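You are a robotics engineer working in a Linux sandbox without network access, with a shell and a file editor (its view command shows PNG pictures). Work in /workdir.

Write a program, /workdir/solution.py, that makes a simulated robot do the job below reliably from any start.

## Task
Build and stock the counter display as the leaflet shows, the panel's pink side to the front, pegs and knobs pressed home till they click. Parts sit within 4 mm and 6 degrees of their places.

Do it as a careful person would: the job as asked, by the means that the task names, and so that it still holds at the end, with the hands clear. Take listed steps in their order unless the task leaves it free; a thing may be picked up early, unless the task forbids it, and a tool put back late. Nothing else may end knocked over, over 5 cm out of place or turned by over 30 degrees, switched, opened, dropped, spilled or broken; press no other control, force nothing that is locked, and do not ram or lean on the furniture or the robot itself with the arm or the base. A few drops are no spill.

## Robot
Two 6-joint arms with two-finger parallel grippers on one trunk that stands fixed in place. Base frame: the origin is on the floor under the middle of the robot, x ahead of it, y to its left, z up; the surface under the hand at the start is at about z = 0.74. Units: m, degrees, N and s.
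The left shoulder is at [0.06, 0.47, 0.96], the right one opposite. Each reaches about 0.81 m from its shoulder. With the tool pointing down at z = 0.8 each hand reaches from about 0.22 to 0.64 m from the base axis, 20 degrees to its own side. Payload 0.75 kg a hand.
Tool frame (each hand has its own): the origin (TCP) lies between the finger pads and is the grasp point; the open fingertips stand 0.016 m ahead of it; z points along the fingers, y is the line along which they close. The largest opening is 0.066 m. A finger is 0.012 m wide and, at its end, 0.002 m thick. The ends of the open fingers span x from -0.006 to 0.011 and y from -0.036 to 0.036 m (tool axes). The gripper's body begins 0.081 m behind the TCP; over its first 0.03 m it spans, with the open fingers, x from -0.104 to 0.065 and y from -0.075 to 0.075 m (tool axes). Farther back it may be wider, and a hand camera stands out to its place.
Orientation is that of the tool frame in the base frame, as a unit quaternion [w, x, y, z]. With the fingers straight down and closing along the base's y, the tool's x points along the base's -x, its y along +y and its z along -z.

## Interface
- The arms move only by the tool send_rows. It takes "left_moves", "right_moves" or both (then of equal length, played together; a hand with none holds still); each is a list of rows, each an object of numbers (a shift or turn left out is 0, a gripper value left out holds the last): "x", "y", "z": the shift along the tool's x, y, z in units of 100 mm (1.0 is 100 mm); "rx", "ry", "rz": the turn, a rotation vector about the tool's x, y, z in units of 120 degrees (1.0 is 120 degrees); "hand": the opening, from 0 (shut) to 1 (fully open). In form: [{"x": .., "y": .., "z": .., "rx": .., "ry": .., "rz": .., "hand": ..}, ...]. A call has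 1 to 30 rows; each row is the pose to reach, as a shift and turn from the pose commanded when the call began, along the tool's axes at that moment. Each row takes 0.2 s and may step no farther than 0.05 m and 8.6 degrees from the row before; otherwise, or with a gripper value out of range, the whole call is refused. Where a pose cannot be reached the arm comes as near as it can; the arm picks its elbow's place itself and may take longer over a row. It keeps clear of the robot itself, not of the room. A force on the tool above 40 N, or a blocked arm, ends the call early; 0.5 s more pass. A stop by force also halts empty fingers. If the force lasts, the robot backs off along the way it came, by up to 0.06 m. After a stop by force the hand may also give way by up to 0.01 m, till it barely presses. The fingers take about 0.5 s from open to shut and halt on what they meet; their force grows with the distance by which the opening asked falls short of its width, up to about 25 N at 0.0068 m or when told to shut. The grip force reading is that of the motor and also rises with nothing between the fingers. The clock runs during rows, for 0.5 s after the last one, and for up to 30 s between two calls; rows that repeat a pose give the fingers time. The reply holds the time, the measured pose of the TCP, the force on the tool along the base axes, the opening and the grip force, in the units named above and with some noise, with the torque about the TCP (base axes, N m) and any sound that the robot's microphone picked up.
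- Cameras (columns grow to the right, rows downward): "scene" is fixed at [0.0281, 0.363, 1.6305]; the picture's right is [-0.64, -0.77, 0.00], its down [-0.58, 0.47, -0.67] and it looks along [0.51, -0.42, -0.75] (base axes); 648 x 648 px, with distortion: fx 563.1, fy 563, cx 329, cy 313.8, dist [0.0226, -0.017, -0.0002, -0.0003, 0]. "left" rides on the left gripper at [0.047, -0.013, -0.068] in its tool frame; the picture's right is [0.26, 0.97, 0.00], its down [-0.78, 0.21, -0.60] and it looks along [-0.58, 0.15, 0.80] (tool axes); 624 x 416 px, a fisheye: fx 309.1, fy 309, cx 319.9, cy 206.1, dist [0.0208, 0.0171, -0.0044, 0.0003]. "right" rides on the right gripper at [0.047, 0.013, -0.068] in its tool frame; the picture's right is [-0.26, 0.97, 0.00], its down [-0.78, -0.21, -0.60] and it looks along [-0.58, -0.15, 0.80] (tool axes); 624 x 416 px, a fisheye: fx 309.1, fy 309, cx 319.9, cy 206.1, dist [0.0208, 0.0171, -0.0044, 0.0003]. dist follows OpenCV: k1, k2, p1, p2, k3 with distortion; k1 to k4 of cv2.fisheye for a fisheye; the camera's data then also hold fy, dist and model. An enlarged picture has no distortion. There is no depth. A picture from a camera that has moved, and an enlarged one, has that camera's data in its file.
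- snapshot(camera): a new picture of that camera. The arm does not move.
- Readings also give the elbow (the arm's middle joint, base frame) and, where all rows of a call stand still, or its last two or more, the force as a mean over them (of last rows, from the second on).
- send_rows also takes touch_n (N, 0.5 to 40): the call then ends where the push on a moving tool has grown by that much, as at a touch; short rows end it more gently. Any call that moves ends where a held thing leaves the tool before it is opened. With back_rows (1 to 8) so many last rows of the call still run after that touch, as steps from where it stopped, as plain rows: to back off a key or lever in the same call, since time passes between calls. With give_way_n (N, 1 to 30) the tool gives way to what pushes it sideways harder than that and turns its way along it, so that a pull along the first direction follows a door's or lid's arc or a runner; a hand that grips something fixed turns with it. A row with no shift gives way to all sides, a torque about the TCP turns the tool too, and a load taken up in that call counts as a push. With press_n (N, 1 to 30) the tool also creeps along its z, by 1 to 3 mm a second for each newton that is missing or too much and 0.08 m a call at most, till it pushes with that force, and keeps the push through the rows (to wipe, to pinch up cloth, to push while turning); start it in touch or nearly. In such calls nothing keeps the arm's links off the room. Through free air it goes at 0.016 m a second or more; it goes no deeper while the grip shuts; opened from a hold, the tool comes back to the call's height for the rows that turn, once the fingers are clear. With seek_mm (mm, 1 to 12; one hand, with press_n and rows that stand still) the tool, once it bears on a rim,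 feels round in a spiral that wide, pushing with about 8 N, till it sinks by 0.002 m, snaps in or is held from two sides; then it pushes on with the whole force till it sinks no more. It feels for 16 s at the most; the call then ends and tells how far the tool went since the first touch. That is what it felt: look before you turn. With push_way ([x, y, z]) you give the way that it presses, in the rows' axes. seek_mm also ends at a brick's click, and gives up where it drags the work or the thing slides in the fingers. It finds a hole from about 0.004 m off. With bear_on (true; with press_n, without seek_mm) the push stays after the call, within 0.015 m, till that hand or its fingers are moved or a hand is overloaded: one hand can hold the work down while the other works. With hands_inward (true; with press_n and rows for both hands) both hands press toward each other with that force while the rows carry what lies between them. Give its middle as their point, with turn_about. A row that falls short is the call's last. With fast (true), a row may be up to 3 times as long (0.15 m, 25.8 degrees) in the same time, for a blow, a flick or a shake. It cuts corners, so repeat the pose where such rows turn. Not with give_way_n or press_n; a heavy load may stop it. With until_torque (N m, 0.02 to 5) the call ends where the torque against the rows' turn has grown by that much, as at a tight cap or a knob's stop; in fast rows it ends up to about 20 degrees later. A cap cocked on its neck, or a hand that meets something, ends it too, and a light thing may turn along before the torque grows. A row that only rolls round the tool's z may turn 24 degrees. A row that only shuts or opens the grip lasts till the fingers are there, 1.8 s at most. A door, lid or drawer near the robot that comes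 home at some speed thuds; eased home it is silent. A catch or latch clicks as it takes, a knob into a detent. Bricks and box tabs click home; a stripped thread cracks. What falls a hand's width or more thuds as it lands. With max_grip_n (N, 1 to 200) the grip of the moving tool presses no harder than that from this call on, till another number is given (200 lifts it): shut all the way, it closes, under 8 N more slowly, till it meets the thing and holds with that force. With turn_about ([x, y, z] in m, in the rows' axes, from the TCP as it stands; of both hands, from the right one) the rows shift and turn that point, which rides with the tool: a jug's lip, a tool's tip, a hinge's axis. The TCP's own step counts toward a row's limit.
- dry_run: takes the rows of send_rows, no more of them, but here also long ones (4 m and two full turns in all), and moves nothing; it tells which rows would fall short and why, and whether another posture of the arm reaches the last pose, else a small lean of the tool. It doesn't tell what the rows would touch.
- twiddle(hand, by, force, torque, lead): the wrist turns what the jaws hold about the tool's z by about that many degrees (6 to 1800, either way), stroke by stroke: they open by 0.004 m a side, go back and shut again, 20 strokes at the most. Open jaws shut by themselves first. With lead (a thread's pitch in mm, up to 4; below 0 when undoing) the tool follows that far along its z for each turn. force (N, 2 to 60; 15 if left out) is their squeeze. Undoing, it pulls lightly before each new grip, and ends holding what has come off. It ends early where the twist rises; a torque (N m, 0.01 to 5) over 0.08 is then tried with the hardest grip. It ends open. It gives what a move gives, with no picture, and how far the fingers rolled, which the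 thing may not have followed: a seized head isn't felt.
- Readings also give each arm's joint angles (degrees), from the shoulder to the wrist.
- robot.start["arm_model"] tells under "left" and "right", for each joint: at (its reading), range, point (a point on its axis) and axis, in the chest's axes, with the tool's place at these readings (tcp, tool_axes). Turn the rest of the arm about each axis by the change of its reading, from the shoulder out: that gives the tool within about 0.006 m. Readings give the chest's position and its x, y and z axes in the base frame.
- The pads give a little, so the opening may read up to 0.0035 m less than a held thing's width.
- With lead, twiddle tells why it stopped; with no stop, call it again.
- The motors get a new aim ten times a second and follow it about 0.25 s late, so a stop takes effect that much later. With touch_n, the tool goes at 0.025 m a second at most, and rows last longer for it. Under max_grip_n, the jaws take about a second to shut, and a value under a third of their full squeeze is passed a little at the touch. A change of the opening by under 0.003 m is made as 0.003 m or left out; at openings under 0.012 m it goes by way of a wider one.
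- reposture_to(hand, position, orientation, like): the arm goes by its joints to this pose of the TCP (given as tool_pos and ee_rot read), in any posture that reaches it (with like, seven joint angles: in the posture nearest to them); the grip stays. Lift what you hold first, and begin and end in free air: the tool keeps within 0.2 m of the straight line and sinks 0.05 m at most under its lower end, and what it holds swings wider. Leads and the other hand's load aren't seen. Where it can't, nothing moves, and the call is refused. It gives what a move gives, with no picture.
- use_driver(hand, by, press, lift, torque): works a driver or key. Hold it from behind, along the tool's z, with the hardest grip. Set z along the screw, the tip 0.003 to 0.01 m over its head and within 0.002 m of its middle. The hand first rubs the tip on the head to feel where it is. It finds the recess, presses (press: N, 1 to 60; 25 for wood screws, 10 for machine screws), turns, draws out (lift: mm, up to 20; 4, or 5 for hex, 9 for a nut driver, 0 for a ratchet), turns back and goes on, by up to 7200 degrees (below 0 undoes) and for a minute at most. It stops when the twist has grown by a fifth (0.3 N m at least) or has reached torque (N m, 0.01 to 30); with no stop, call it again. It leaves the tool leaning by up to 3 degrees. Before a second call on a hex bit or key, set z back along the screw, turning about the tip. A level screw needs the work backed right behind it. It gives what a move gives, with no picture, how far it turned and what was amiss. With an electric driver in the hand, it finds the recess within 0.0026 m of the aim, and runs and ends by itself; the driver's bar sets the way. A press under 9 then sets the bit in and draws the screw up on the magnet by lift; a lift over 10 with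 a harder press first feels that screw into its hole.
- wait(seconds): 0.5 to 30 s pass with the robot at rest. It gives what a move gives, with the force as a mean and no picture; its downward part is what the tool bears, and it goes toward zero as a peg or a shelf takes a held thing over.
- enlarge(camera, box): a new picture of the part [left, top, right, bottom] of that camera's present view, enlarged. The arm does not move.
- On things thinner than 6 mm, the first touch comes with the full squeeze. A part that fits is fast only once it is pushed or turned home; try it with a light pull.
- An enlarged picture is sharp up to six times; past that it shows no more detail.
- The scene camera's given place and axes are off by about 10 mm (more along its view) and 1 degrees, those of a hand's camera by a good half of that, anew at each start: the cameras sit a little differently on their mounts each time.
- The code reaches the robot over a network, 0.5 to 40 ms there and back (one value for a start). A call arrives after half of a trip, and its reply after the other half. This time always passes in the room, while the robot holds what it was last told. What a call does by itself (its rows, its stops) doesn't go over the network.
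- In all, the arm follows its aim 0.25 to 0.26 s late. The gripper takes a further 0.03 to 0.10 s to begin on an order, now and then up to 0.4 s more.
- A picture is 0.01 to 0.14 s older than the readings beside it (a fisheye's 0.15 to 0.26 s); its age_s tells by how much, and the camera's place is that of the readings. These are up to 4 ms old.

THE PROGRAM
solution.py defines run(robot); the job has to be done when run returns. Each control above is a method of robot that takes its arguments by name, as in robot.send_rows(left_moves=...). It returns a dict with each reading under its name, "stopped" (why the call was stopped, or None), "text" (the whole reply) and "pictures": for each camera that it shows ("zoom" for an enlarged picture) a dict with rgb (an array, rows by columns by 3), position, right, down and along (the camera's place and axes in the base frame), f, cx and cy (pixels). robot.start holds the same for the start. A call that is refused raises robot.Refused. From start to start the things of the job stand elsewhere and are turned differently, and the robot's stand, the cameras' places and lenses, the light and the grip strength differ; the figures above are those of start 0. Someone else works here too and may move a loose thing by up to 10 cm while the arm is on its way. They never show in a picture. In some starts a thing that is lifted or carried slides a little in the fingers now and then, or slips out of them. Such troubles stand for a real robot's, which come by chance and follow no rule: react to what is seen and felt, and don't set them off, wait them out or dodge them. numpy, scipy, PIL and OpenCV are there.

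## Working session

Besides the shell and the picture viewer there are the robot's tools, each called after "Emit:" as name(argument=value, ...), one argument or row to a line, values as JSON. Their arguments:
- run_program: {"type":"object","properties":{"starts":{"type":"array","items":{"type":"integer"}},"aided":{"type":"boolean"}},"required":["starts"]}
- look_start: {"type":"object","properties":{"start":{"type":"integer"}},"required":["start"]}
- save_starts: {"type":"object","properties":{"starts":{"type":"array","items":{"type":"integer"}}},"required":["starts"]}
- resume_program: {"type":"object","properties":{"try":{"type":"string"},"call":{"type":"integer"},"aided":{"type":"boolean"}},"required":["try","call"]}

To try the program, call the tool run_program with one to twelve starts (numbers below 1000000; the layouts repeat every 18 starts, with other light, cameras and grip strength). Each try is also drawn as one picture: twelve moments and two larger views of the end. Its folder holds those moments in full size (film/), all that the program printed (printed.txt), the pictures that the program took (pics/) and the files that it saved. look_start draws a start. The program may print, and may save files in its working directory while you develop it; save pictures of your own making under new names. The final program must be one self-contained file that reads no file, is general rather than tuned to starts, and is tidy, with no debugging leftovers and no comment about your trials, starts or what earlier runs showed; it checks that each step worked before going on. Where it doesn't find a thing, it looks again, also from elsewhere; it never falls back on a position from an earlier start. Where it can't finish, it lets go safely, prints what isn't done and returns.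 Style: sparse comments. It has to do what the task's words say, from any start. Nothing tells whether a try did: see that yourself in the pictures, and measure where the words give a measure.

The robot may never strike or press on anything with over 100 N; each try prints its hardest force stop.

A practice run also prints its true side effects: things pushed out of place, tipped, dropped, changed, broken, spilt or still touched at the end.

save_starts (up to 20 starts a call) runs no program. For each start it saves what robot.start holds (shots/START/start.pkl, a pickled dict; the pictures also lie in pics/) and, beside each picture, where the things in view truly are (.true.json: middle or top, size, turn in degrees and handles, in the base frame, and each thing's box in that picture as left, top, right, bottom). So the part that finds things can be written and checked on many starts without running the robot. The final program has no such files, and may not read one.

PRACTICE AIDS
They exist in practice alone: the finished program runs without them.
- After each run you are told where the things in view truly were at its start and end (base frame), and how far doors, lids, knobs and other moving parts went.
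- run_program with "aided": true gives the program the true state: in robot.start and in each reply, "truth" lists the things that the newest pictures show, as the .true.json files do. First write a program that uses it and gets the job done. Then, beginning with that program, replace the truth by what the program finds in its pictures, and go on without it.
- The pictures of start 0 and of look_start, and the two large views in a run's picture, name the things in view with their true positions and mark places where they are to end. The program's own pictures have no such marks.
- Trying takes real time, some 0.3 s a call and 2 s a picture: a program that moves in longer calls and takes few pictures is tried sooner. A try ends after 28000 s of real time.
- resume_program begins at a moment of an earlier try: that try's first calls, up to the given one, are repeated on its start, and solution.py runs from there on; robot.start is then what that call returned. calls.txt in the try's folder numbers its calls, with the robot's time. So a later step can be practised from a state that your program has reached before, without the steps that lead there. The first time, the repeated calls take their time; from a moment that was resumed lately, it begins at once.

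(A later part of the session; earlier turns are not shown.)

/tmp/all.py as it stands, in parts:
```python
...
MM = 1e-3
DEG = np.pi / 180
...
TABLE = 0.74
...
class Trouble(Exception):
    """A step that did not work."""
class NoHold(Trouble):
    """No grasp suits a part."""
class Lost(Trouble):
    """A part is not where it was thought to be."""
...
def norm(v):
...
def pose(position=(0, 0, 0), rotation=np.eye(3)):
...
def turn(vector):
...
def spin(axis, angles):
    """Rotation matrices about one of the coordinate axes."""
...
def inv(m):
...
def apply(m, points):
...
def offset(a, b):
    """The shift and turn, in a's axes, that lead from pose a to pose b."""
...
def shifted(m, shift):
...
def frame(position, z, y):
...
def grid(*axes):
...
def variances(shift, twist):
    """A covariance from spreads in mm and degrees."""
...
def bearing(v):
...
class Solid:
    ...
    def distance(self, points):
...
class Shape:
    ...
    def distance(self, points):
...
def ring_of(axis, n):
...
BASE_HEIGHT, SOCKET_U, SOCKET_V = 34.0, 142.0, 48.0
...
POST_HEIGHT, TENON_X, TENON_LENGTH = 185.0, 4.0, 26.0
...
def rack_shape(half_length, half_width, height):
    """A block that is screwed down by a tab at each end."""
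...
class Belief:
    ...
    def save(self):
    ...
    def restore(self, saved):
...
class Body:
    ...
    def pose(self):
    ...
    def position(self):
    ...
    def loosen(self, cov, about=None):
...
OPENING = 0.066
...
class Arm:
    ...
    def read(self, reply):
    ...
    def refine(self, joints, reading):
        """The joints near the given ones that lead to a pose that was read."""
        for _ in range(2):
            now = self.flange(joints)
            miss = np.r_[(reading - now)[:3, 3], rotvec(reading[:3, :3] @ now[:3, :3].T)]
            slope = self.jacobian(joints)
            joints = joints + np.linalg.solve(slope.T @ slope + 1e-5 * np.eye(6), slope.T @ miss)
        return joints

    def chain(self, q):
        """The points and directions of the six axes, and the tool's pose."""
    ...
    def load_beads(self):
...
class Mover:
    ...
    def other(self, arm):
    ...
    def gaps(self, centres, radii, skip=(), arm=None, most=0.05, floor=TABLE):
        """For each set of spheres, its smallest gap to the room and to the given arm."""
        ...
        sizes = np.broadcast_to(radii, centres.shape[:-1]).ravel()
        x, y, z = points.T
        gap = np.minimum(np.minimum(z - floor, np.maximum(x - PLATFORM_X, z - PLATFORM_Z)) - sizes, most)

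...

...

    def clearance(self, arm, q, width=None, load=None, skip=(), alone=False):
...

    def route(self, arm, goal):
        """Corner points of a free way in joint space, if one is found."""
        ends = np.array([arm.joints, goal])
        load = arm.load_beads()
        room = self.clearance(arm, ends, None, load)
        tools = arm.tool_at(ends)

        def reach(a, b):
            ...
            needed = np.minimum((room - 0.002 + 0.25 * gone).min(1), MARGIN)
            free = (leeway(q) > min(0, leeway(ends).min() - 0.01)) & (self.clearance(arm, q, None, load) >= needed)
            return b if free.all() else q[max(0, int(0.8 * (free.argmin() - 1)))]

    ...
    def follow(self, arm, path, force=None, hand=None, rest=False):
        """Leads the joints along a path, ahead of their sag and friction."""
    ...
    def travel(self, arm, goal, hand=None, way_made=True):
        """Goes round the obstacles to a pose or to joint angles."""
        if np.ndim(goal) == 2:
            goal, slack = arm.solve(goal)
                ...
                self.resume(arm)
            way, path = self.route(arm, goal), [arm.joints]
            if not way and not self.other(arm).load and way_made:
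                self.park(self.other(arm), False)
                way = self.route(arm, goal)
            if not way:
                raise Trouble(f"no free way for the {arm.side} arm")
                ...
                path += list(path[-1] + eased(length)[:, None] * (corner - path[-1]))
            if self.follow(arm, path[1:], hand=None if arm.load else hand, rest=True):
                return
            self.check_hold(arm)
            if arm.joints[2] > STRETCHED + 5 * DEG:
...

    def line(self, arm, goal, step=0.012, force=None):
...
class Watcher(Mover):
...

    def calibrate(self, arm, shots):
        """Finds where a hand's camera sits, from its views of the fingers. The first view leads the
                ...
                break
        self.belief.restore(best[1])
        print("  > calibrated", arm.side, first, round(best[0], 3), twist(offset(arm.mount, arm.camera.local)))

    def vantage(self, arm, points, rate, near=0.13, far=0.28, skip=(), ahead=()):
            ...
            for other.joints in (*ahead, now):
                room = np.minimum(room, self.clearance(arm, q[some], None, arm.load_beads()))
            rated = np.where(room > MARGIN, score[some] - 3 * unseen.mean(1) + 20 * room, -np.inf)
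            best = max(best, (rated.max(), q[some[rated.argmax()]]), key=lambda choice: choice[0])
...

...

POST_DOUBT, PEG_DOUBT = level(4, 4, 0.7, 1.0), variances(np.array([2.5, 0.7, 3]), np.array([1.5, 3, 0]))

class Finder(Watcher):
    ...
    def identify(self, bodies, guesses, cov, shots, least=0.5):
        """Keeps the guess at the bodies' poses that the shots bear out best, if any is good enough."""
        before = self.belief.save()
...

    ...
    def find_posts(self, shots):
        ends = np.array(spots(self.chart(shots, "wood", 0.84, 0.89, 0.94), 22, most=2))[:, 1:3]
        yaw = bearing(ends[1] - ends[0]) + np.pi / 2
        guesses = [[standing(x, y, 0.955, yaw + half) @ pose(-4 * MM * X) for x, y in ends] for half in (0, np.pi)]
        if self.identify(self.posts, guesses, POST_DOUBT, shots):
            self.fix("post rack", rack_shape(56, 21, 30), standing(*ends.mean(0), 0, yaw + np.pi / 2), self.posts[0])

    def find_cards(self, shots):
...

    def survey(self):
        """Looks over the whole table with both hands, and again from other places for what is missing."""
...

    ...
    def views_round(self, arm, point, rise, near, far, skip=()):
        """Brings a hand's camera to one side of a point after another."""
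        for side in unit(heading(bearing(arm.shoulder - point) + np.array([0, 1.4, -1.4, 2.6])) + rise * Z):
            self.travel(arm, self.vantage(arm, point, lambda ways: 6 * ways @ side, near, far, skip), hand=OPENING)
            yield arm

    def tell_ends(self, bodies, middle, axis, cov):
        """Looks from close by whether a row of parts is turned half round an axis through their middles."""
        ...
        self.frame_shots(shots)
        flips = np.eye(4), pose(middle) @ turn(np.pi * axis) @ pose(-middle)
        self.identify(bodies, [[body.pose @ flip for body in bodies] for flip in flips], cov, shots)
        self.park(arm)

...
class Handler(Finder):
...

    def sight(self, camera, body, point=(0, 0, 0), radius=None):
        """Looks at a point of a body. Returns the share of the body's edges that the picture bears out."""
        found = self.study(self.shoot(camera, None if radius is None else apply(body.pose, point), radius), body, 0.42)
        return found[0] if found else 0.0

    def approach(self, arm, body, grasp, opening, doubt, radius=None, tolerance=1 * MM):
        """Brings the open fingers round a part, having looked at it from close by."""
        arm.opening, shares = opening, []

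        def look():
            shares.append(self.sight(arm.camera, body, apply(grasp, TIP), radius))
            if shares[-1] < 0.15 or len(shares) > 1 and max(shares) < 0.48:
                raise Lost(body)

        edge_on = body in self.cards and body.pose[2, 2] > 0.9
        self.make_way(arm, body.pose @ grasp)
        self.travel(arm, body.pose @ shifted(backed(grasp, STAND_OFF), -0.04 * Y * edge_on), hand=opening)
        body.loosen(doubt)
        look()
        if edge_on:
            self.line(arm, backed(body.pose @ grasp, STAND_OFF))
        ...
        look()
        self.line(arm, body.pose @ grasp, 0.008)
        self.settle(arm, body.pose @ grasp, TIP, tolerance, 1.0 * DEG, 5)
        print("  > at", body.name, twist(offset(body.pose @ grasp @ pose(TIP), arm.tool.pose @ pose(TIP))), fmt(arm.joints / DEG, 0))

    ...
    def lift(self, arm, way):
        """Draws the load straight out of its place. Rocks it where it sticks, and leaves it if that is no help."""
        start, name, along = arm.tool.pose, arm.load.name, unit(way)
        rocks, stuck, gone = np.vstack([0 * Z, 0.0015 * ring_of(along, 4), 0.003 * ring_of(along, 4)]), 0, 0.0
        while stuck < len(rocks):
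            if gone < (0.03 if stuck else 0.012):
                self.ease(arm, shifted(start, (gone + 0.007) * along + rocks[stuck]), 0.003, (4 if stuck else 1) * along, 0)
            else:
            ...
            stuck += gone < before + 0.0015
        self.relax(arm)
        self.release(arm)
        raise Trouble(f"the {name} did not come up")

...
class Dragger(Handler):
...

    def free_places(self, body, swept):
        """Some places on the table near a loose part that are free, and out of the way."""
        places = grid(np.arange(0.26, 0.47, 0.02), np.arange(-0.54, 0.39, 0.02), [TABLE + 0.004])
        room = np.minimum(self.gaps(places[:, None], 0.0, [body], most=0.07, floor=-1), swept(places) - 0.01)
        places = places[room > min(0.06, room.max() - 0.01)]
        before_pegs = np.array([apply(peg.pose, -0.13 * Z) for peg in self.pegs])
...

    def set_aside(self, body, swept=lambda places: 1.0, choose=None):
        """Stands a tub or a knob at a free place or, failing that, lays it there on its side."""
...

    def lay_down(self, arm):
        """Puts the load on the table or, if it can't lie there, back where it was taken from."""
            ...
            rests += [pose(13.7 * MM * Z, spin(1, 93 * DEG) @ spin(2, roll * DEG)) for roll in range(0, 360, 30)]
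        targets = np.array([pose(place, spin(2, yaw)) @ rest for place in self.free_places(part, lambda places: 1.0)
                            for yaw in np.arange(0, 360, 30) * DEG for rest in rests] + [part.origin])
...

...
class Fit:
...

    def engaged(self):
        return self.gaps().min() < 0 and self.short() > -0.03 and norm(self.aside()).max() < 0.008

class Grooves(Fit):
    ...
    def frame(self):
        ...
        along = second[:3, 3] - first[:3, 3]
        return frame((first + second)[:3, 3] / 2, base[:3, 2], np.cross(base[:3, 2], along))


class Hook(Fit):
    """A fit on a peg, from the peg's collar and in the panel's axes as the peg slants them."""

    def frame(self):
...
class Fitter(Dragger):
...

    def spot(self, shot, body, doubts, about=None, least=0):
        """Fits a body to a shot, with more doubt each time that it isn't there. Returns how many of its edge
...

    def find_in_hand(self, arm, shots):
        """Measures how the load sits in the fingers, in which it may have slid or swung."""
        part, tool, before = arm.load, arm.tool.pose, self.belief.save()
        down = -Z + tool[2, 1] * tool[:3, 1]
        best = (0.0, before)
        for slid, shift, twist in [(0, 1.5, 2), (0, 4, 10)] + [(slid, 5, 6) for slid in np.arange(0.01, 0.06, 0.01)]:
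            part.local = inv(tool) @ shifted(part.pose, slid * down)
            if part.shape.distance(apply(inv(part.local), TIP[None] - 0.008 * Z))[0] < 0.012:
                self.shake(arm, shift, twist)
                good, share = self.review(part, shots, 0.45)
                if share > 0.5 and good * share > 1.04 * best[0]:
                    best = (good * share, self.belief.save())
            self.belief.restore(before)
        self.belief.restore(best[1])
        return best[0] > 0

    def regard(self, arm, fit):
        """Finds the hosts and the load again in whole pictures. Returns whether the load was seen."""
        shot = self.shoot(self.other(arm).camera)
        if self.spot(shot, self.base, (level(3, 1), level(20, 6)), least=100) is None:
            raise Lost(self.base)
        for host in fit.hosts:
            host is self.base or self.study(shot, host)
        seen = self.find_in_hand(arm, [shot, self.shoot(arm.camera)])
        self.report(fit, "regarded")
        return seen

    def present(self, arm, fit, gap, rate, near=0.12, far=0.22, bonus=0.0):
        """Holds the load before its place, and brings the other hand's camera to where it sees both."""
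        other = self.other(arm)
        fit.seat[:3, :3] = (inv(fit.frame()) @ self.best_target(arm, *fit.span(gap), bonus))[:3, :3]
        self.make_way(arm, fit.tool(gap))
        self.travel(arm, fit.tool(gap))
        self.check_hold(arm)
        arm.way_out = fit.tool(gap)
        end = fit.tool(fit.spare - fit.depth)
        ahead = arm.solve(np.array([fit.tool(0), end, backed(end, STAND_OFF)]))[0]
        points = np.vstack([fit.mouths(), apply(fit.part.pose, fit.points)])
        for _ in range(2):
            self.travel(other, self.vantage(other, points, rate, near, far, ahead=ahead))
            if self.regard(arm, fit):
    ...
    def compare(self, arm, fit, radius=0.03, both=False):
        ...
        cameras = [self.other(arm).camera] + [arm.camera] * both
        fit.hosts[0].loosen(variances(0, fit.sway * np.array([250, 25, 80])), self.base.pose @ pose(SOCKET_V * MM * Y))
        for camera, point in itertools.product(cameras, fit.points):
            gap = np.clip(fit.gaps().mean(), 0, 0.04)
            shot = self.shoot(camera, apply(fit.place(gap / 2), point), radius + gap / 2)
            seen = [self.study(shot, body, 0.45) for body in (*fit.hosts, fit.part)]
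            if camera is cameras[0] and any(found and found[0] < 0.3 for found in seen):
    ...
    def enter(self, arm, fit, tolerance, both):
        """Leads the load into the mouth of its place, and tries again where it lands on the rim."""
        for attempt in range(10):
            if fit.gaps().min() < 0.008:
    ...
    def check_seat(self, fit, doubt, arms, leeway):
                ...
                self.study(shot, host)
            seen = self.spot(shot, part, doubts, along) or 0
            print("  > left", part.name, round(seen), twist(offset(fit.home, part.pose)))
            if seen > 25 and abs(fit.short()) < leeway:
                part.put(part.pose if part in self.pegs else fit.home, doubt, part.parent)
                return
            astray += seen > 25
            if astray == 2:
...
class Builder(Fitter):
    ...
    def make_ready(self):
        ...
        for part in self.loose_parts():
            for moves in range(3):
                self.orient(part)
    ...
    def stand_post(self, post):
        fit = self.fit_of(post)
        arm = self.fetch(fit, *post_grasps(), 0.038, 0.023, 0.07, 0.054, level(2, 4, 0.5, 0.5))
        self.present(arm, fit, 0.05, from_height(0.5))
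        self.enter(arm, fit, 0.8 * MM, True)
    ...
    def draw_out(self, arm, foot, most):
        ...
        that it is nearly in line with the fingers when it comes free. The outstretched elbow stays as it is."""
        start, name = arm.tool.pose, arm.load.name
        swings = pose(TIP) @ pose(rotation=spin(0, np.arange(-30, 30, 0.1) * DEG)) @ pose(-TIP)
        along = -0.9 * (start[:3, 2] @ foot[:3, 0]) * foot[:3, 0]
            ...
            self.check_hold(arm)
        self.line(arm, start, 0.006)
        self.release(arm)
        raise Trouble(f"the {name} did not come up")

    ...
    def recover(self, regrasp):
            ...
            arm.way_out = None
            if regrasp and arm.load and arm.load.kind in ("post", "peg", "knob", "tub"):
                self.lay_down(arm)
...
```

```bash
cd /workdir; ./lg 070_start59 | grep -B14 "the knob is not" | grep "see\|not where\|STEP" | cut -c1-90 | head -40; echo; ./lg 070_start60 | sed -n '/STEP redcard/,/not home/p' | grep -v "^#" | tail -22 | cut -c1-130; echo;  ./lg 070_start64 | sed -n '/STEP redcard/,/not home/p' | grep -v "^#" | tail -24 | cut -c1-130
```

```text
   see 0142_021_l knob 0.90 43 [-6.6 1.4 5.0][-0.1 0.3 0.0]
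   see 0144_022_l knob 0.81 38 [3.6 -5.2 -2.1][0.2 0.0 -0.1]
   see 0146_023_l knob 0.84 42 [4.0 3.0 -1.2][0.2 0.1 0.0]
   see 0149_024_l knob 0.00 0 [0.0 0.0 0.0][0.0 0.0 0.0]
the knob is not where it was
   see 0825_182_r post 0.86 105 [0.0 0.3 0.3][-0.0 0.0 0.0]
   see 0825_182_r knob 0.61 59 [0.3 -0.9 0.5][0.3 -0.0 -0.1]
STEP rightknob t=1394.3 05:03:34
   see 0830_183_l knob 0.57 27 [0.5 -0.5 0.2][-0.1 0.1 -0.0]
   see 0832_184_l knob 0.00 0 [0.0 0.0 0.0][0.0 0.0 0.0]
the knob is not where it was
   see 0841_185_l knob 0.96 46 [-3.0 4.3 5.5][0.1 0.3 0.3]
   see 0843_186_l knob 0.98 40 [1.6 -5.3 -2.7][0.0 -0.7 -1.2]
   see 0845_187_l knob 0.89 31 [2.7 1.1 -1.2][-0.6 -0.3 0.0]
   see 0848_188_l knob 0.63 20 [0.8 -0.7 -0.3][-0.1 0.1 -0.0]
   see 0850_189_l knob out of sight
the knob is not where it was
   see 0859_190_l knob 1.00 50 [-2.5 2.6 4.5][0.9 -0.5 0.2]
   see 0862_191_l knob 0.88 37 [1.2 -3.9 -2.1][-0.1 -1.5 -0.7]
   see 0864_192_l knob 0.89 31 [2.2 1.5 -1.3][-0.6 -1.4 0.6]
   see 0867_193_l knob out of sight
the knob is not where it was

   see 0605_124_l panel 0.94 144 [0.0 1.4 -0.0][-0.6 0.0 -0.0]
   see 0605_124_l peg out of sight
   see 0605_124_l red card 0.80 20 [0.3 -0.1 -0.1][-0.1 -0.2 -0.0]
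  > seen red card aside [-0.0 -0.1 -0.3] gaps [-26.6] sd [1.76 0.99 0.73] tilt [0.6 -0.0 0.1]
   see 0607_125_l panel 0.92 161 [-0.1 1.7 -0.0][-0.7 0.0 0.2]
   see 0607_125_l peg out of sight
   see 0607_125_l red card 0.79 19 [-0.0 0.0 -0.0][0.1 0.0 0.0]
  > seen red card aside [0.0 0.3 0.6] gaps [-26.8] sd [1.21 1.01 0.73] tilt [0.6 -0.0 -0.0]
   see 0609_126_l panel 0.88 159 [-0.1 1.4 -0.1][-0.5 0.0 0.2]
   see 0609_126_l peg out of sight
   see 0609_126_l red card 0.76 16 [0.2 -0.0 0.1][0.1 -0.2 -0.0]
  > seen red card aside [0.0 0.5 -0.1] gaps [-27.3] sd [1.29 1.04 0.79] tilt [0.9 -0.3 -0.4]
   see 0614_127_l panel 0.91 133 [-0.0 0.7 0.2][-0.3 -0.0 0.0]
   see 0614_127_l peg out of sight
   see 0614_127_l red card 0.94 50 [-0.3 4.1 0.5][0.5 2.0 1.4]
  > left red card 51 [-0.1 3.1 0.3][0.8 2.0 1.5]
   see 0615_128_r panel 0.97 109 [0.4 -2.4 -0.2][0.7 -0.1 0.1]
   see 0615_128_r peg 0.67 127 [2.6 -1.2 -0.6][-0.3 -1.3 -0.2]
   see 0615_128_r red card 0.55 93 [0.0 6.4 -0.1][6.7 0.8 -0.3]
   see 0615_128_r red card 0.57 101 [-0.1 6.4 -0.3][6.3 0.6 -0.4]
  > left red card 102 [0.6 6.7 -0.6][6.4 0.7 0.7]
the red card is not home

   see 0667_135_l red card out of sight
  > seen red card aside [0.1 -0.7 -1.0] gaps [-29.6] sd [1.39 1.29 1.03] tilt [-1.4 -0.3 0.3]
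   see 0669_136_l panel 0.58 61 [0.0 -0.1 -0.0][0.0 0.0 -0.0]
   see 0669_136_l peg out of sight
   see 0669_136_l red card out of sight
  > seen red card aside [0.0 -0.2 -0.5] gaps [-29.4] sd [1.44 1.36 1.13] tilt [0.0 -0.2 -0.0]
   see 0671_137_l panel 0.54 53 [0.0 0.0 -0.0][-0.0 0.0 -0.0]
   see 0671_137_l peg out of sight
   see 0671_137_l red card out of sight
  > seen red card aside [0.1 -0.2 -1.2] gaps [-28.6] sd [1.48 1.43 1.22] tilt [-0.0 -0.0 -0.2]
   see 0676_138_l panel 0.73 70 [0.2 -1.3 -0.5][0.4 0.2 -0.1]
   see 0676_138_l peg out of sight
   see 0676_138_l red card out of sight
  > left red card 0 [-0.0 0.0 -0.0][0.0 -0.0 -0.0]
   see 0677_139_r panel 1.00 72 [-0.0 -0.1 0.1][0.1 -0.0 0.1]
   see 0677_139_r peg 0.77 99 [-2.0 1.7 -0.7][-0.9 4.3 0.1]
   see 0677_139_r red card 0.55 101 [0.6 -3.0 -0.4][6.6 3.3 -0.2]
   see 0677_139_r red card 0.62 136 [3.1 -2.9 -2.4][5.7 7.5 0.8]
  > left red card 136 [1.6 -3.0 -1.3][3.6 7.4 -1.9]
   see 0679_140_l panel 0.83 131 [0.0 0.4 0.4][0.0 0.0 -0.1]
   see 0679_140_l peg 0.23 42 [1.2 -2.2 0.5][-0.9 -0.2 0.0]
   see 0679_140_l red card 0.81 244 [-5.4 -3.0 -3.6][-2.4 -0.8 -2.4]
  > left red card 245 [-2.9 -3.9 -2.6][-2.3 -0.8 -2.8]
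the red card is not home
```

```bash
cd /workdir; ./lg 070_start62 | sed -n '/STEP bluecard/,/> lift/p' | grep -v "^#.*g0.[0-9] *$" | cut -c1-130 | head -50; echo; ./l 070_start64 130 | sed -n '/STEP header/,/STEP leftknob/p' | grep -v "^#\|> pull\|> eased" | head -30
```

```text
STEP bluecard t=1141.1 04:58:46
GRASP blue card right [16.0 0.0 3.0] z [-0.26 0.00 -0.97] x [-0.97 0.00 0.26] -0.42
   see 0674_142_r blue card 0.52 83 [3.3 -5.1 -0.3][5.0 1.6 0.6]
   see 0677_143_r blue card 0.41 70 [-0.0 0.8 -0.5][0.0 -0.4 -0.1]
#681 {'right': 2} [0.6236, -0.3901, 0.8351] F[10.8, -9.5, 29.8] w0.0177 g1.5 
#682 {'right': 2} [0.6235, -0.3901, 0.8363] F[3.1, -0.7, 3.4] w0.0168 g0.1  stopped in row 2 (right hand): the force on the tool p
  > at blue card [-0.8 6.7 -10.9][-2.0 0.3 0.4] [-2 46 63 -19 64 -85]
#683 {'right': 1} [0.6243, -0.3905, 0.8383] F[8.0, -1.4, 3.9] w0.0 g25.3 
the fingers missed the blue card
GRASP blue card right [16.0 0.0 3.0] z [-0.17 0.00 -0.98] x [-0.98 0.00 0.17] -0.04
   see 0688_144_r blue card 0.60 93 [-0.9 -1.8 0.2][10.5 -0.3 -0.1]
   see 0691_145_r blue card 0.49 80 [0.6 -0.2 0.5][0.2 -0.1 -0.1]
  > at blue card [-0.4 0.1 -0.6][-0.0 0.2 0.3] [-5 39 78 -14 47 -86]
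#693 {'right': 1} [0.6128, -0.3849, 0.827] F[-0.7, -0.9, -1.7] w0.0 g25.8 
the fingers missed the blue card
GRASP blue card right [16.0 0.0 3.0] z [-0.17 0.00 -0.98] x [-0.98 0.00 0.17] 0.05
   see 0697_146_r blue card 0.48 80 [-1.9 -5.5 -0.8][1.5 4.2 1.2]
   see 0700_147_r blue card 0.50 83 [0.2 1.9 -1.2][0.1 -0.7 -0.2]
  > at blue card [-0.1 0.5 0.1][-0.3 0.0 -0.3] [-4 39 81 -20 44 -78]
#702 {'right': 1} [0.6113, -0.3831, 0.8232] F[8.4, 0.1, 0.8] w0.0 g25.5 
the fingers missed the blue card
GRASP blue card right [16.0 0.0 3.0] z [-0.17 0.00 -0.98] x [0.98 0.00 -0.17] -0.0
   see 0707_148_r blue card 0.43 82 [1.2 -2.4 -0.8][1.8 0.8 -4.3]
   see 0710_149_r blue card 0.22 54 [0.4 -1.0 0.6][-0.1 -0.1 -0.2]
the blue card is not where it was
#711 reposture_to {'hand': 'left'} [0.2713, 0.1492, 0.9447] F[-1.0, 0.3, -4.5] w0.0 g24.3 
#712 {'left': 30} [0.2606, 0.4515, 1.0689] F[3.1, 0.6, -6.3] w0.0 g24.4 
#713 {'left': 1} [0.2605, 0.4508, 1.0691] F[3.5, 0.5, 1.6] w0.0 g24.3 
GRASP blue card right [16.0 0.0 3.0] z [-0.42 0.00 -0.91] x [0.91 0.00 -0.42] -1.88
   see 0723_150_r blue card 0.88 193 [0.2 -1.6 0.6][-0.3 1.4 1.5]
   see 0727_151_r blue card 0.88 218 [0.5 0.0 0.8][-0.3 0.2 -0.5]
  > at blue card [0.1 -0.1 -0.9][0.0 -0.3 0.4] [-0 61 37 -26 87 90]
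#733 {'right': 1} [0.6312, -0.3788, 0.8323] F[-2.7, 0.4, 0.2] w0.0012 g32.9 
#734 {'right': 4} [0.6328, -0.3785, 0.8424] F[16.3, -0.3, -5.5] w0.0012 g32.8 
  > lift 0 [1.6 0.3 10.1]

STEP header t=1415.1 05:03:08
GRASP header left [-10.8 2.3 -10.4] z [0.51 0.28 -0.81] x [0.85 0.00 0.53] -5.6
  > at header [-3.1 0.8 3.1][0.5 -0.2 -0.2] [15 68 35 30 54 97]
  > taken header aside [312.5 184.5 1.0 326.9 186.0 1.1] gaps [-172.4 -167.3] sd [5.99 3.77 8.22] tilt [13.9 -0.7 3.2]
  > regarded header aside [-0.4 -0.8 0.0 5.2 -0.5 -0.0] gaps [28.6 24.6] sd [0.99 1.31 0.75] tilt [1.3 0.9 1.2]
  > seen header aside [0.5 1.2 0.0 0.5 1.2 0.0] gaps [3.9 4.2] sd [0.53 0.71 0.31] tilt [0.0 -0.1 -0.0]
  > pecked header aside [-0.4 -0.6 -0.0 -0.3 -0.6 -0.0] gaps [-7.4 -6.1] sd [0.58 0.75 0.41] tilt [-0.2 -0.3 0.0]
  > regarded header aside [1.2 -1.5 -0.0 3.0 -1.1 -0.0] gaps [-13.0 0.3] sd [0.81 1.05 0.61] tilt [-1.3 -2.8 0.3]
  > seen header aside [1.2 -1.5 -0.0 3.0 -1.1 -0.0] gaps [-13.0 0.3] sd [0.81 1.05 0.61] tilt [-1.3 -2.8 0.3]
  > regarded header aside [-0.3 0.7 0.0 0.1 0.7 0.0] gaps [6.8 7.1] sd [0.67 1.03 0.54] tilt [-0.2 -0.1 0.1]
  > seen header aside [-0.3 0.7 0.0 0.1 0.7 0.0] gaps [6.8 7.1] sd [0.67 1.03 0.54] tilt [-0.2 -0.1 0.1]
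  > pecked header aside [-0.8 -3.1 -0.0 -1.6 -3.2 -0.0] gaps [-7.1 -4.6] sd [0.71 1.06 0.61] tilt [-0.1 -0.5 -0.2]
  > seen header aside [0.8 -3.5 -0.0 -0.5 -3.4 -0.0] gaps [-10.3 0.4] sd [0.55 0.73 0.34] tilt [0.3 -2.3 -0.3]
  > regarded header aside [0.6 0.1 -0.0 1.1 0.1 -0.0] gaps [4.9 4.3] sd [0.60 0.94 0.54] tilt [-0.5 0.1 0.1]
  > seen header aside [0.6 0.1 -0.0 1.1 0.1 -0.0] gaps [4.9 4.3] sd [0.60 0.94 0.54] tilt [-0.5 0.1 0.1]
  > pecked header aside [-0.4 -1.9 -0.0 0.4 -1.8 -0.0] gaps [-4.9 -3.5] sd [0.64 0.97 0.60] tilt [0.0 -0.3 0.2]
  > seen header aside [0.8 -2.2 -0.0 1.1 -2.1 -0.0] gaps [-7.3 0.3] sd [0.52 0.68 0.32] tilt [0.4 -1.6 0.1]
  > seen header aside [-1.3 1.4 0.0 -1.7 1.4 0.0] gaps [4.3 5.5] sd [0.44 0.58 0.29] tilt [-0.1 -0.3 -0.1]
  > pecked header aside [-0.2 -4.1 -0.0 -0.8 -4.1 -0.0] gaps [-1.9 2.8] sd [0.52 0.63 0.40] tilt [0.4 -1.0 -0.1]
  > regarded header aside [-0.3 -3.8 -0.0 -0.4 -3.8 -0.0] gaps [0.6 -0.2] sd [0.59 0.92 0.55] tilt [-0.0 0.2 -0.0]
  > seen header aside [-0.3 -3.8 -0.0 -0.4 -3.8 -0.0] gaps [0.6 -0.2] sd [0.59 0.92 0.55] tilt [-0.0 0.2 -0.0]
  > regarded header aside [1.3 -1.4 -0.0 2.2 -1.3 -0.0] gaps [7.5 7.4] sd [0.57 0.91 0.53] tilt [0.4 0.0 0.2]
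  > seen header aside [1.3 -1.4 -0.0 2.2 -1.3 -0.0] gaps [7.5 7.4] sd [0.57 0.91 0.53] tilt [0.4 0.0 0.2]
  > pecked header aside [-0.0 -1.6 -0.0 -1.1 -1.6 -0.0] gaps [-7.9 -6.9] sd [0.62 0.94 0.60] tilt [-0.1 -0.2 -0.2]
  > seen header aside [0.9 -3.9 -0.0 -0.4 -3.6 -0.0] gaps [-13.1 0.5] sd [0.50 0.67 0.33] tilt [0.2 -2.9 -0.3]
  > regarded header aside [0.6 -0.8 -0.0 0.2 -0.8 -0.0] gaps [6.3 6.2] sd [0.61 1.02 0.53] tilt [-0.1 0.0 -0.1]
  > seen header aside [0.6 -0.8 -0.0 0.2 -0.8 -0.0] gaps [6.3 6.2] sd [0.61 1.02 0.53] tilt [-0.1 0.0 -0.1]
  > pecked header aside [0.6 -1.1 -0.0 -0.1 -1.2 -0.0] gaps [-5.6 -3.4] sd [0.65 1.05 0.60] tilt [0.3 -0.5 -0.2]
  > seen header aside [1.3 -1.6 -0.0 0.4 -1.5 -0.0] gaps [-8.4 0.2] sd [0.51 0.68 0.32] tilt [0.6 -1.8 -0.2]
  > regarded header aside [-1.5 2.4 0.0 -0.2 2.5 0.0] gaps [4.1 1.9] sd [0.59 0.98 0.53] tilt [-0.5 0.5 0.3]
```

```bash
cd /workdir; ./lg 070_start64 | sed -n '/STEP header/,/does not go in/p' | grep "see " | sed -n '17,40p' | cut -c1-90; python3 mont.py v/a.png 4 0.55 runs/070_start60/ov/0605* runs/070_start64/ov/0669* runs/070_start62/ov/0674* runs/070_start62/ov/0688* runs/070_start59/ov/0149* runs/070_start59/ov/0832* runs/070_start59/ov/0850* runs/070_start59/ov/0830*
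```

```text
   see 0876_188_r post 0.56 95 [0.4 -0.0 -0.1][-0.0 0.0 -0.0]
   see 0876_188_r base out of sight
   see 0876_188_r header 1.00 15 [0.1 0.0 0.1][0.0 -0.1 0.0]
   see 0880_189_r post 0.84 221 [-0.3 -0.6 -0.1][0.0 -0.0 0.0]
   see 0880_189_r post out of sight
   see 0880_189_r base out of sight
   see 0880_189_r header 0.96 101 [-0.8 0.3 0.1][-0.1 -2.6 -0.1]
   see 0881_190_r post out of sight
   see 0881_190_r post 0.23 40 [-0.1 -0.0 0.2][0.0 0.0 0.0]
   see 0881_190_r base out of sight
   see 0881_190_r header 1.00 19 [0.2 0.2 0.4][0.1 -0.2 0.2]
   see 0882_191_r base 0.78 18 [0.4 -3.9 -0.1][-0.0 0.0 -0.4]
   see 0882_191_r post 0.97 146 [0.4 1.4 -0.3][0.1 -0.0 -0.1]
   see 0882_191_r post 0.63 149 [-0.2 -2.7 0.8][-0.0 -0.4 0.5]
   see 0882_191_r header 0.78 162 [0.4 0.1 -0.7][-0.1 0.0 0.1]
   see 0883_192_l header 0.75 83 [-0.3 -0.2 0.2][-1.3 -0.0 -0.1]
   see 0882_191_r header 0.76 156 [1.3 0.7 -0.8][-0.8 0.2 0.7]
   see 0883_192_l header 0.75 82 [-0.8 -0.7 0.4][-0.7 -0.2 -0.5]
   see 0882_191_r header 0.74 156 [1.6 0.9 9.1][-0.6 0.2 0.6]
   see 0883_192_l header 0.75 82 [-0.7 -0.8 0.4][-0.8 -0.2 -0.5]
   see 0882_191_r header 0.80 168 [2.1 1.1 19.1][-0.4 0.3 0.6]
   see 0883_192_l header 0.73 81 [-0.8 -0.8 0.4][-1.0 -0.2 -0.5]
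   see 0886_193_r post 0.78 230 [0.1 0.9 0.6][0.1 0.0 -0.0]
   see 0886_193_r post out of sight
```

View /workdir/v/a.png

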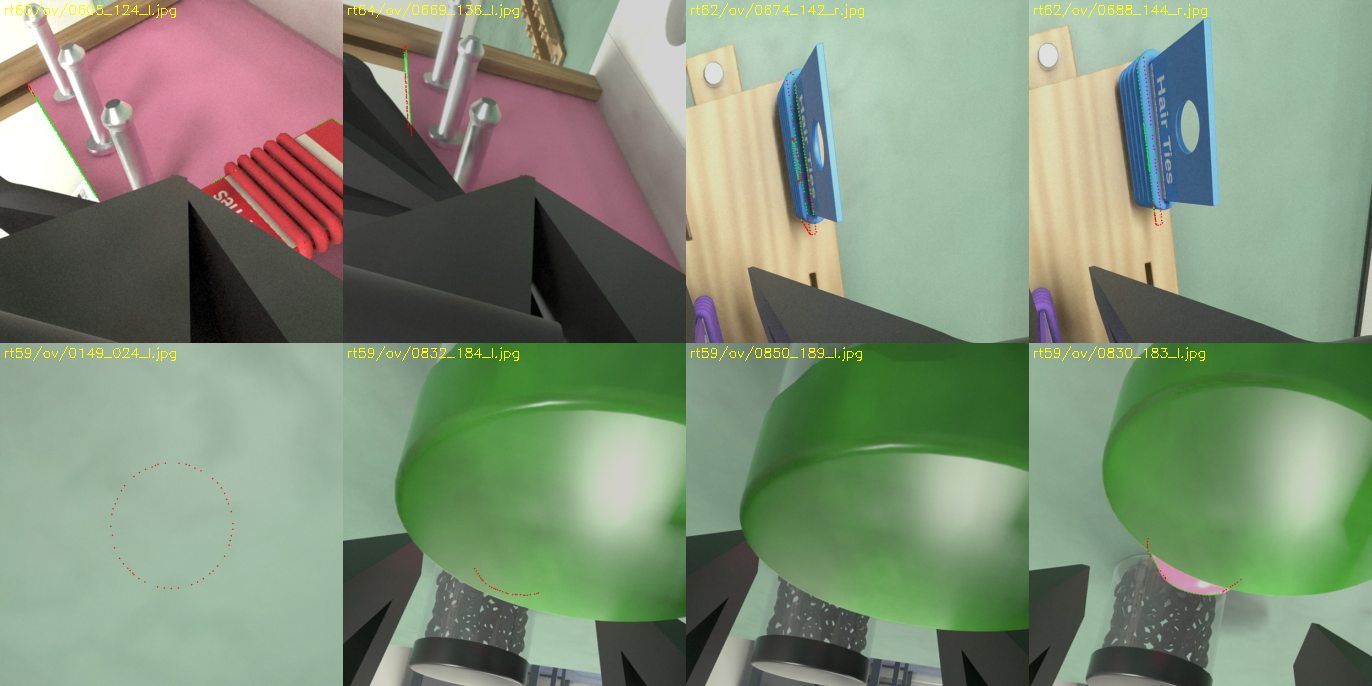

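```bash
cd /workdir; cat > dev/v4.py <<'E'
from dry import *
w=cp('070_start56/makingready',Builder);lib.print=lambda *a:None
g,b=post_grasps()
for k in (1,0):
  post=w.posts[k];fit=w.fit_of(post);keep=post.local
  with hidden(w.loose_parts()):
    for place in ((.33,.30,TABLE),(.33,-.3,TABLE),(.47,0,TABLE)):
      for roll in (0,90,180,270):
        row=''
        for yaw in range(0,360,30):
            post.local=pose(place,spin(2,yaw*DEG))@lying('post',roll)
            try: a,gr,_=w.choose(post,g,b,.038,.07*Z,*fit.span(.054));row+=a.side[0]
            except NoHold: row+='.'
        print(k,place[:2],'%3d'%roll,row,end='   ')
      print()
  post.local=keep
E
time OMP_NUM_THREADS=1 ./py v4.py
```

```text
1 (0.33, 0.3)   0 ............   1 (0.33, 0.3)  90 ............   1 (0.33, 0.3) 180 lllll.llllll   1 (0.33, 0.3) 270 ............   
1 (0.33, -0.3)   0 rrrrrrr.rrrr   1 (0.33, -0.3)  90 rrrrrrr.rrrr   1 (0.33, -0.3) 180 ............   1 (0.33, -0.3) 270 ............   
1 (0.47, 0)   0 ......rrrr..   1 (0.47, 0)  90 ......rrrr..   1 (0.47, 0) 180 ...llll.....   1 (0.47, 0) 270 ............   
0 (0.33, 0.3)   0 lllll.llllll   0 (0.33, 0.3)  90 ............   0 (0.33, 0.3) 180 ............   0 (0.33, 0.3) 270 lllll.llllll   
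0 (0.33, -0.3)   0 ............   0 (0.33, -0.3)  90 ............   0 (0.33, -0.3) 180 rrrrrrr.rrrr   0 (0.33, -0.3) 270 ............   
0 (0.47, 0)   0 ...llll.....   0 (0.47, 0)  90 ............   0 (0.47, 0) 180 ......rrrr..   0 (0.47, 0) 270 ...llll.....   
real	0m12.664s
user	0m11.625s
sys	0m1.024s
```

```bash
cd /workdir; cp -r src src_070; cat > /tmp/e.py <<'E'
from ed import *
sub('06_motion.py',
('''    def route(self, arm, goal):
''','''    def route(self, arm, goal, width):
'''),
('room = self.clearance(arm, ends, None, load)','room = self.clearance(arm, ends, width, load)'),
('(self.clearance(arm, q, None, load) >= needed)','(self.clearance(arm, q, width, load) >= needed)'),
('''        """Goes round the obstacles to a pose or to joint angles."""
''','''        """Goes round the obstacles to a pose or to joint angles. Empty fingers narrow before it, or widen after it."""
        hand = arm.width if hand is None or arm.load else hand
        width = min(hand, arm.width)
'''),
('way, path = self.route(arm, goal), [arm.joints]','way, path = self.route(arm, goal, width), [arm.joints]'),
('way = self.route(arm, goal)\n','way = self.route(arm, goal, width)\n'),
('''            if self.follow(arm, path[1:], hand=None if arm.load else hand, rest=True):
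                return
''','''            if self.follow(arm, path[1:], hand=hand if width < arm.width else None, rest=True):
                if hand > width + 0.003:
                    self.grip(arm, hand)
                return
'''),
('''        x, y, z = points.T
''','''        x, _, z = points.T
'''))
sub('07_looking.py',
('''    def calibrate(self, arm, shots):''','''    def spot(self, shot, body, doubts, about=None, least=0.55, enough=0.55):
        """Studies a body with more doubt each time that it doesn't fit well enough, and keeps the best fit."""
        before = self.belief.save()
        best, state = None, before
        for doubt in doubts:
            body.loosen(doubt, about)
            found = self.study(shot, body, least)
            if found and (not best or found[0] > best[0] + 0.08 * (best[0] >= least)):
                best, state = found, self.belief.save() if found[0] >= least else before
            self.belief.restore(before)
            if not best or best[0] >= enough:
                break
        self.belief.restore(state)
        return best

    def calibrate(self, arm, shots):'''),
('self.clearance(arm, q[some], None, arm.load_beads()))','self.clearance(arm, q[some], None if arm.load else OPENING, arm.load_beads()))'),
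('score[some] - 3 * unseen.mean(1)','score[some] - 6 * unseen.mean(1)'))
sub('08_finding.py',
('''POST_DOUBT, PEG_DOUBT = level(4, 4, 0.7, 1.0), variances(np.array([2.5, 0.7, 3]), np.array([1.5, 3, 0]))''',
 '''POST_DOUBT, PEG_DOUBT = level(4, 1.5, 0.7, 1.0), variances(np.array([2.5, 0.7, 3]), np.array([1.5, 3, 0]))'''),
('''        """Keeps the guess at the bodies' poses that the shots bear out best, if any is good enough."""''',
 '''        """Keeps the guess at the bodies' poses that the shots bear out best, if any is good enough. Gives its score."""'''),
('''        self.belief.restore(best[1])
        return best[0] > 0
''','''        self.belief.restore(best[1])
        return best[0]
'''),
('''        yaw = bearing(ends[1] - ends[0]) + np.pi / 2
        guesses = [[standing(x, y, 0.955, yaw + half) @ pose(-4 * MM * X) for x, y in ends] for half in (0, np.pi)]
        if self.identify(self.posts, guesses, POST_DOUBT, shots):
            self.fix("post rack", rack_shape(56, 21, 30), standing(*ends.mean(0), 0, yaw + np.pi / 2), self.posts[0])
''','''        for _ in range(2):
            yaw = bearing(ends[1] - ends[0]) + np.pi / 2  # square holes hold them square to their row
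            guesses = [[standing(x, y, 0.955, yaw + half) @ pose(-TENON_X * MM * X) for x, y in ends] for half in (0, np.pi)]
            if not self.identify(self.posts, guesses, POST_DOUBT, shots):
                return
            ends = np.array([apply(post.pose, TENON_X * MM * X)[:2] for post in self.posts])
        self.fix("post rack", rack_shape(56, 21, 30), standing(*ends.mean(0), 0, yaw + np.pi / 2), self.posts[0])
'''),
('''            self.travel(arm, self.vantage(arm, point, lambda ways: 6 * ways @ side, near, far, skip), hand=OPENING)
''','''            self.travel(arm, self.vantage(arm, points, lambda ways: 6 * ways @ side, near, far, skip), hand=OPENING)
'''),
('''        """Brings a hand's camera to one side of a point after another."""
''','''        """Brings a hand's camera to one side of a point after another."""
        points = point + 0.012 * ring_of(Z, 4)
'''),
('''        flips = np.eye(4), pose(middle) @ turn(np.pi * axis) @ pose(-middle)
        self.identify(bodies, [[body.pose @ flip for body in bodies] for flip in flips], cov, shots)
''','''        before, outcomes = self.belief.save(), []
        for flip in (np.eye(4), pose(middle) @ turn(np.pi * axis) @ pose(-middle)):
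            scores = [self.identify([body], [[body.pose @ flip]] * 5, cov, [shot]) for body, shot in zip(bodies, shots)]
            outcomes.append((sum(scores) * all(scores), self.belief.save()))
            print("  > ends", bodies[0].name, fmt(scores, 0))
            self.belief.restore(before)
        self.belief.restore(max(outcomes, key=lambda outcome: outcome[0])[1])
'''))
sub('09_handling.py',
('''        arm.opening, shares = opening, []

        def look():
            shares.append(self.sight(arm.camera, body, apply(grasp, TIP), radius))
            if shares[-1] < 0.15 or len(shares) > 1 and max(shares) < 0.48:
                raise Lost(body)
''','''        arm.opening, shares = opening, []

        def look(least):
            shot = self.shoot(arm.camera, radius and apply(body.pose @ grasp, TIP), radius)
            found = self.spot(shot, body, [least, doubt + variances(4, 0), doubt + variances(8, 0)], None, 0.42, 0.68)
            shares.append(found[0] if found else 0.0)
            if shares[-1] < 0.15 or len(shares) > 1 and max(shares) < 0.48:
                raise Lost(body)
'''),
('''        body.loosen(doubt)
        look()
''','''        look(doubt)
'''),
('''        look()
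        self.line(arm, body.pose @ grasp, 0.008)''','''        look(0.1 * doubt)
        self.line(arm, body.pose @ grasp, 0.008)'''),
('''    def sight(self, camera, body, point=(0, 0, 0), radius=None):
        """Looks at a point of a body. Returns the share of the body's edges that the picture bears out."""
        found = self.study(self.shoot(camera, None if radius is None else apply(body.pose, point), radius), body, 0.42)
''','''    def sight(self, camera, body):
        """Looks at a body. Returns the share of its edges that the picture bears out."""
        found = self.study(self.shoot(camera), body, 0.42)
'''),
('''Rocks it where it sticks, and leaves it if that is no help."""''','''Rocks it where it sticks, and puts it back if that is no help."""'''),
('''        rocks, stuck, gone = np.vstack([0 * Z, 0.0015 * ring_of(along, 4), 0.003 * ring_of(along, 4)]), 0, 0.0
''','''        rocks = np.vstack([0 * Z] + [size * ring_of(along, 4)[[0, 2, 1, 3]] for size in (0.0015, 0.003, 0.004, 0.002)])
        stuck, gone = 0, 0.0
'''),
('0.003, (4 if stuck else 1) * along, 0)','0.003, min(1 + 2 * stuck, 11) * along, 0)'),
('''        self.relax(arm)
        self.release(arm)
        raise Trouble(f"the {name} did not come up")''','''        self.line(arm, start, 0.006)
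        self.release(arm, variances(2, 1))
        raise Trouble(f"the {name} did not come up")'''))
sub('10_base.py',
('''    def free_places(self, body, swept):
        """Some places on the table near a loose part that are free, and out of the way."""
        places = grid(np.arange(0.26, 0.47, 0.02), np.arange(-0.54, 0.39, 0.02), [TABLE + 0.004])
        room = np.minimum(self.gaps(places[:, None], 0.0, [body], most=0.07, floor=-1), swept(places) - 0.01)
''','''    def free_places(self, body, swept=None):
        """Some places on the table near a loose part that are free, and off the way whose distance `swept` tells."""
        places = grid(np.arange(0.26, 0.47, 0.02), np.arange(-0.54, 0.39, 0.02), [TABLE + 0.004])
        room = self.gaps(places[:, None], 0.0, [body], most=0.07, floor=-1)
        room = np.minimum(room, swept(places) - 0.01) if swept else room
'''),
('self.free_places(part, lambda places: 1.0)','self.free_places(part)'))
swap('10_base.py','    def set_aside(','    def lay_down(','''    def set_aside(self, body, swept=None, choose=None):
        """Stands a tub or a knob at a free place or, failing that, lays it there on its side, or as it lay."""
        tub, choose = body in self.tubs, choose or self.choose_with_room
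        opening, thickness, rests = TUB if tub else KNOB
        self.orient(body)
        grasps = round_grasps(-18, 0, 50 if body.pose[2, 2] > 0.9 else 160) if tub else round_grasps(-1.5, 4, 160)
        unrolled = pose(rotation=spin(2, np.pi / 2 - bearing(grasps[:, :3, 1]))) @ grasps
        ways = [([pose(height * MM * Z, spin(1, tilt * DEG)) for tilt in tilts], unrolled) for tilts, height in rests]
        for rests, held in ways + [([pose((body.position[2] - TABLE) * Z, body.pose[:3, :3])], grasps)]:
            targets = np.array([standing(*place, yaw) @ rest for place in self.free_places(body, swept)
                                for yaw in np.arange(0, 360, 30) * DEG for rest in rests])
            with contextlib.suppress(NoHold):
                arm, grasp, k = choose(body, grasps, steepness(body, grasps), opening, 0.045 * Z, targets, 0.04 * Z, held)
                self.approach(arm, body, grasp, opening, variances(2.5, 0), 0.04)
                self.clasp(arm, body, grasp, thickness)
                self.lift(arm, 0.045 * Z)
                targets = targets @ held[k] @ inv(grasp)
                nearness = -2 * norm(targets[:, :3, 3] - body.position)
                return self.set_down(arm, self.best_target(arm, targets, 0.04 * Z, nearness))
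        raise NoHold(f"no way to move the {body.name}")

''')
swap('11_mating.py','    def spot(','    def present(','''    def find_in_hand(self, arm, shots):
        """Measures how the load sits in the fingers, in which it may have slid or swung. Returns the share
        and the number of the edge points that bear this out."""
        part, tool, before = arm.load, arm.tool.pose, self.belief.save()
        down = -Z + tool[2, 1] * tool[:3, 1]
        best, state = (0.0, 0.0), before
        for slid, shift, twist in [(0, 1.5, 2), (0, 4, 10)] + [(slid, 5, 6) for slid in (10, -10, 20, 30, 40, 50)]:
            part.local = inv(tool) @ shifted(part.pose, slid * MM * down)
            if part.shape.distance(apply(inv(part.local), TIP[None] - 0.008 * Z))[0] < 0.012:
                self.shake(arm, shift, twist)
                good, share = self.review(part, shots, 0.45)
                if share > 0.5 and good * share > 1.04 * best[0] * best[1]:
                    best, state = (share, good), self.belief.save()
            self.belief.restore(before)
        self.belief.restore(state)
        return best

    def track(self, arm, shot):
        """Studies the load, and tries whether it has slid where it fits badly."""
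        before = self.belief.save()
        found, after = self.study(shot, arm.load, 0.45), self.belief.save()
        if found and found[0] < 0.6:
            self.belief.restore(before)
            better = self.find_in_hand(arm, [shot])
            print("  > tracked", fmt(found, 2), fmt(better, 2))
            if better[0] > found[0] + 0.2 and better[1] > max(1.3 * found[1], 60):
                return better
            self.belief.restore(after)
        return found

    def regard(self, arm, fit):
        """Finds the hosts and the load again in whole pictures. Returns whether the load was seen."""
        shot = self.shoot(self.other(arm).camera)
        share, count = self.spot(shot, self.base, (level(3, 1), level(20, 6), level(10, 3))) or (1, 0)
        if share < 0.55 and count >= 100 * share:
            raise Lost(self.base)
        fit.rock(self.base)
        for host in fit.hosts:
            if host is not self.base:
                self.study(shot, host)
        seen = self.find_in_hand(arm, [shot, self.shoot(arm.camera)])[0] > 0
        self.report(fit, "regarded")
        return seen

''')
sub('11_mating.py',
('''    def engaged(self):''','''    def rock(self, base):
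        """Allows for the hosts having been rocked about their feet."""
        self.hosts[0].loosen(variances(0, self.sway * np.array([250, 25, 80])), base.pose @ pose(SOCKET_V * MM * Y))

    def engaged(self):'''),
('''        return frame((first + second)[:3, 3] / 2, base[:3, 2], np.cross(base[:3, 2], along))
''','''        return frame((first + second)[:3, 3] / 2, base[:3, 2], np.cross(base[:3, 2], along))

    def rock(self, base):
        for post in self.hosts[:2]:
            post.loosen(variances(0, 0.2), post.pose @ pose(-POST_HEIGHT * MM * Z))
'''),
('''        fit.hosts[0].loosen(variances(0, fit.sway * np.array([250, 25, 80])), self.base.pose @ pose(SOCKET_V * MM * Y))
        for camera''','''        fit.rock(self.base)
        for camera'''),
('seen = [self.study(shot, body, 0.45) for body in (*fit.hosts, fit.part)]','seen = [self.study(shot, host, 0.45) for host in fit.hosts] + [self.track(arm, shot)]'),
('self.travel(other, self.vantage(other, points, rate, near, far, ahead=ahead))','self.travel(other, self.vantage(other, points, rate, near, far, ahead=ahead), hand=OPENING)'),
('for attempt in range(10):','for attempt in range(7):'),
('''            seen = self.spot(shot, part, doubts, along) or 0
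            print("  > left", part.name, round(seen), twist(offset(fit.home, part.pose)))
            if seen > 25 and abs(fit.short()) < leeway:''','''            share, count = self.spot(shot, part, doubts, along) or (0, 0)
            seen = share >= 0.55 and count > 25
            print("  > left", part.name, round(share, 2), round(count), twist(offset(fit.home, part.pose)))
            if seen and abs(fit.short()) < leeway:'''),
('astray += seen > 25','astray += seen'))
sub('12_build.py',
('''0.07, 0.054, level(2, 4, 0.5, 0.5))
''','''0.07, 0.054, level(2, 0.7, 0.5, 0.5))
        fit.spare = 0.012
'''),
('''        start, name = arm.tool.pose, arm.load.name
        swings''','''        start, name = arm.tool.pose, arm.load.name
        swings'''),
('arm.load.kind in ("post", "peg", "knob", "tub")','arm.load.kind in ("peg", "knob", "tub")'),
('for moves in range(3):','for moves in range(4):'))
E
./py /tmp/e.py; python3 - <<'E'
import re
s=open('/workdir/dev/harness.py').read()
a=s.index("        def tell_ends(");b=s.index("        def survey(")
open('/workdir/dev/harness.py','w').write(s[:a]+s[b:])
E
cat src/*.py > /tmp/all.py; ./py lint.py /tmp/all.py | cut -c1-300; grep -n "def ring_of" -A6 src/01_math.py; cat dev/u1.py; cat dev/d9.py | head -30
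```

```text
unknown attrs [('Refused', 1069), ('Refused', 2797), ('Refused', 2804), ('Refused', 2810), ('enlarge', 1222), ('equations', 160), ('reposture_to', 1067), ('send_rows', 1034), ('snapshot', 1222), ('start', 921), ('start', 1204), ('stop', 647)]
never read ['rays', 'run']
unused globals ['run']
calibrate undefined {'twist'}
tell_ends undefined {'fmt'}
choose undefined {'fmt'}
approach undefined {'fmt', 'twist'}
lift undefined {'fmt'}
rock unused {'base'}
track undefined {'fmt'}
report undefined {'fmt'}
press undefined {'fmt'}
check_seat undefined {'twist'}
draw_out undefined {'fmt'}
brace undefined {'fmt', 'twist'}
long [219, 393, 1006, 1007, 1052, 1521, 1675, 1684, 1776, 1813, 1857, 1968, 2118, 2251, 2330, 2368, 2395, 2599, 2672, 2677, 2715]
284:def ring_of(axis, n):
285-    a = unit(np.cross(axis, X if abs(axis[0]) < 0.8 else Y))
286-    angles = (np.arange(n) * 2 * np.pi / n)[:, None]
287-    return a * np.cos(angles) + np.cross(axis, a) * np.sin(angles)
288-
from off import *
import lib
lib.print=lambda *a:None
k=int(sys.argv[1])
w,shots=load(k,Builder)
from harness import fmt,twist
lib.fmt=fmt;lib.twist=twist;lib.print=lambda *a:print(k,*a);t=time.time()
for arm in w.arms: w.calibrate(arm,[s for s in shots if s.camera is arm.camera])
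lib.print=lambda *a:None
w.find_all(shots)
out=[k,[b.name for b in w.things if b.lost],[b.name[:4] for b in w.fixtures]]
r=w.fixtures[-1];print(*out,np.round(r.position-w.fixtures[1].position,3),round(bearing(r.pose[:3,0])/DEG))
for v in w.lenses.values(): v.rgb=v.hsv=v.likeness=v.colour=None
from d8 import *
def synth(k,cls):
    """world 16 (for 16) or 1 with the loose things put where layout k has them"""
    w=world(16 if k==16 else 1,cls);T=truth(k)
    for t in T:
        if t['name']=='display base': w.base.local=standing(*t['centre'][:2],.774,t['yaw']*DEG)
    for b in w.tubs:
        for t in T:
            if 'tub' in t['name'] and b.name.split()[0] in t['name']: b.local=pose(np.add(t['centre'],[0,0,.021]))
    ks=[t for t in T if 'knob' in t['name']]
    for b,t in zip(w.knobs,ks): b.local=pose(t['centre'])
    w.fixtures[-1].local=w.fixtures[-1].local.copy();w.fixtures[-1].local[0,3]=.78
    return w
if __name__=='__main__':
  ims=[]
  for k in range(18):
    w=synth(k,Dragger);im,P=plan_view(w,330);T=truth(k)
    st=w.base_way(.4)
    print(k,np.round(w.base_state()/[1,1,DEG],2),[(t['centre'][:2],t['tilt']) for t in T if 'knob' in t['name']],st and [(a.side[0],np.round(apply(g,TIP)[:2]*1e3).tolist(),round(np.arccos(-g[2,2])/DEG),len(way)-1) for a,g,wd,way in st])
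    for i,(a,g,wd,way) in enumerate(st or []):
        col=[(255,0,0),(0,160,0),(0,0,255),(200,200,0)][i%4]
        for s in way[1::2]: cv2.polylines(im,[P(apply(base_pose(s),np.array([[-165,-75,0],[165,-75,0],[165,75,0],[-165,75,0]])*MM))],True,col,1)
        cv2.polylines(im,[P((base_pose(way)@g)[:,:3,3])],False,col,3)
    ims.append(im)
  mont(ims,'/workdir/v/a.png',4,1)
```

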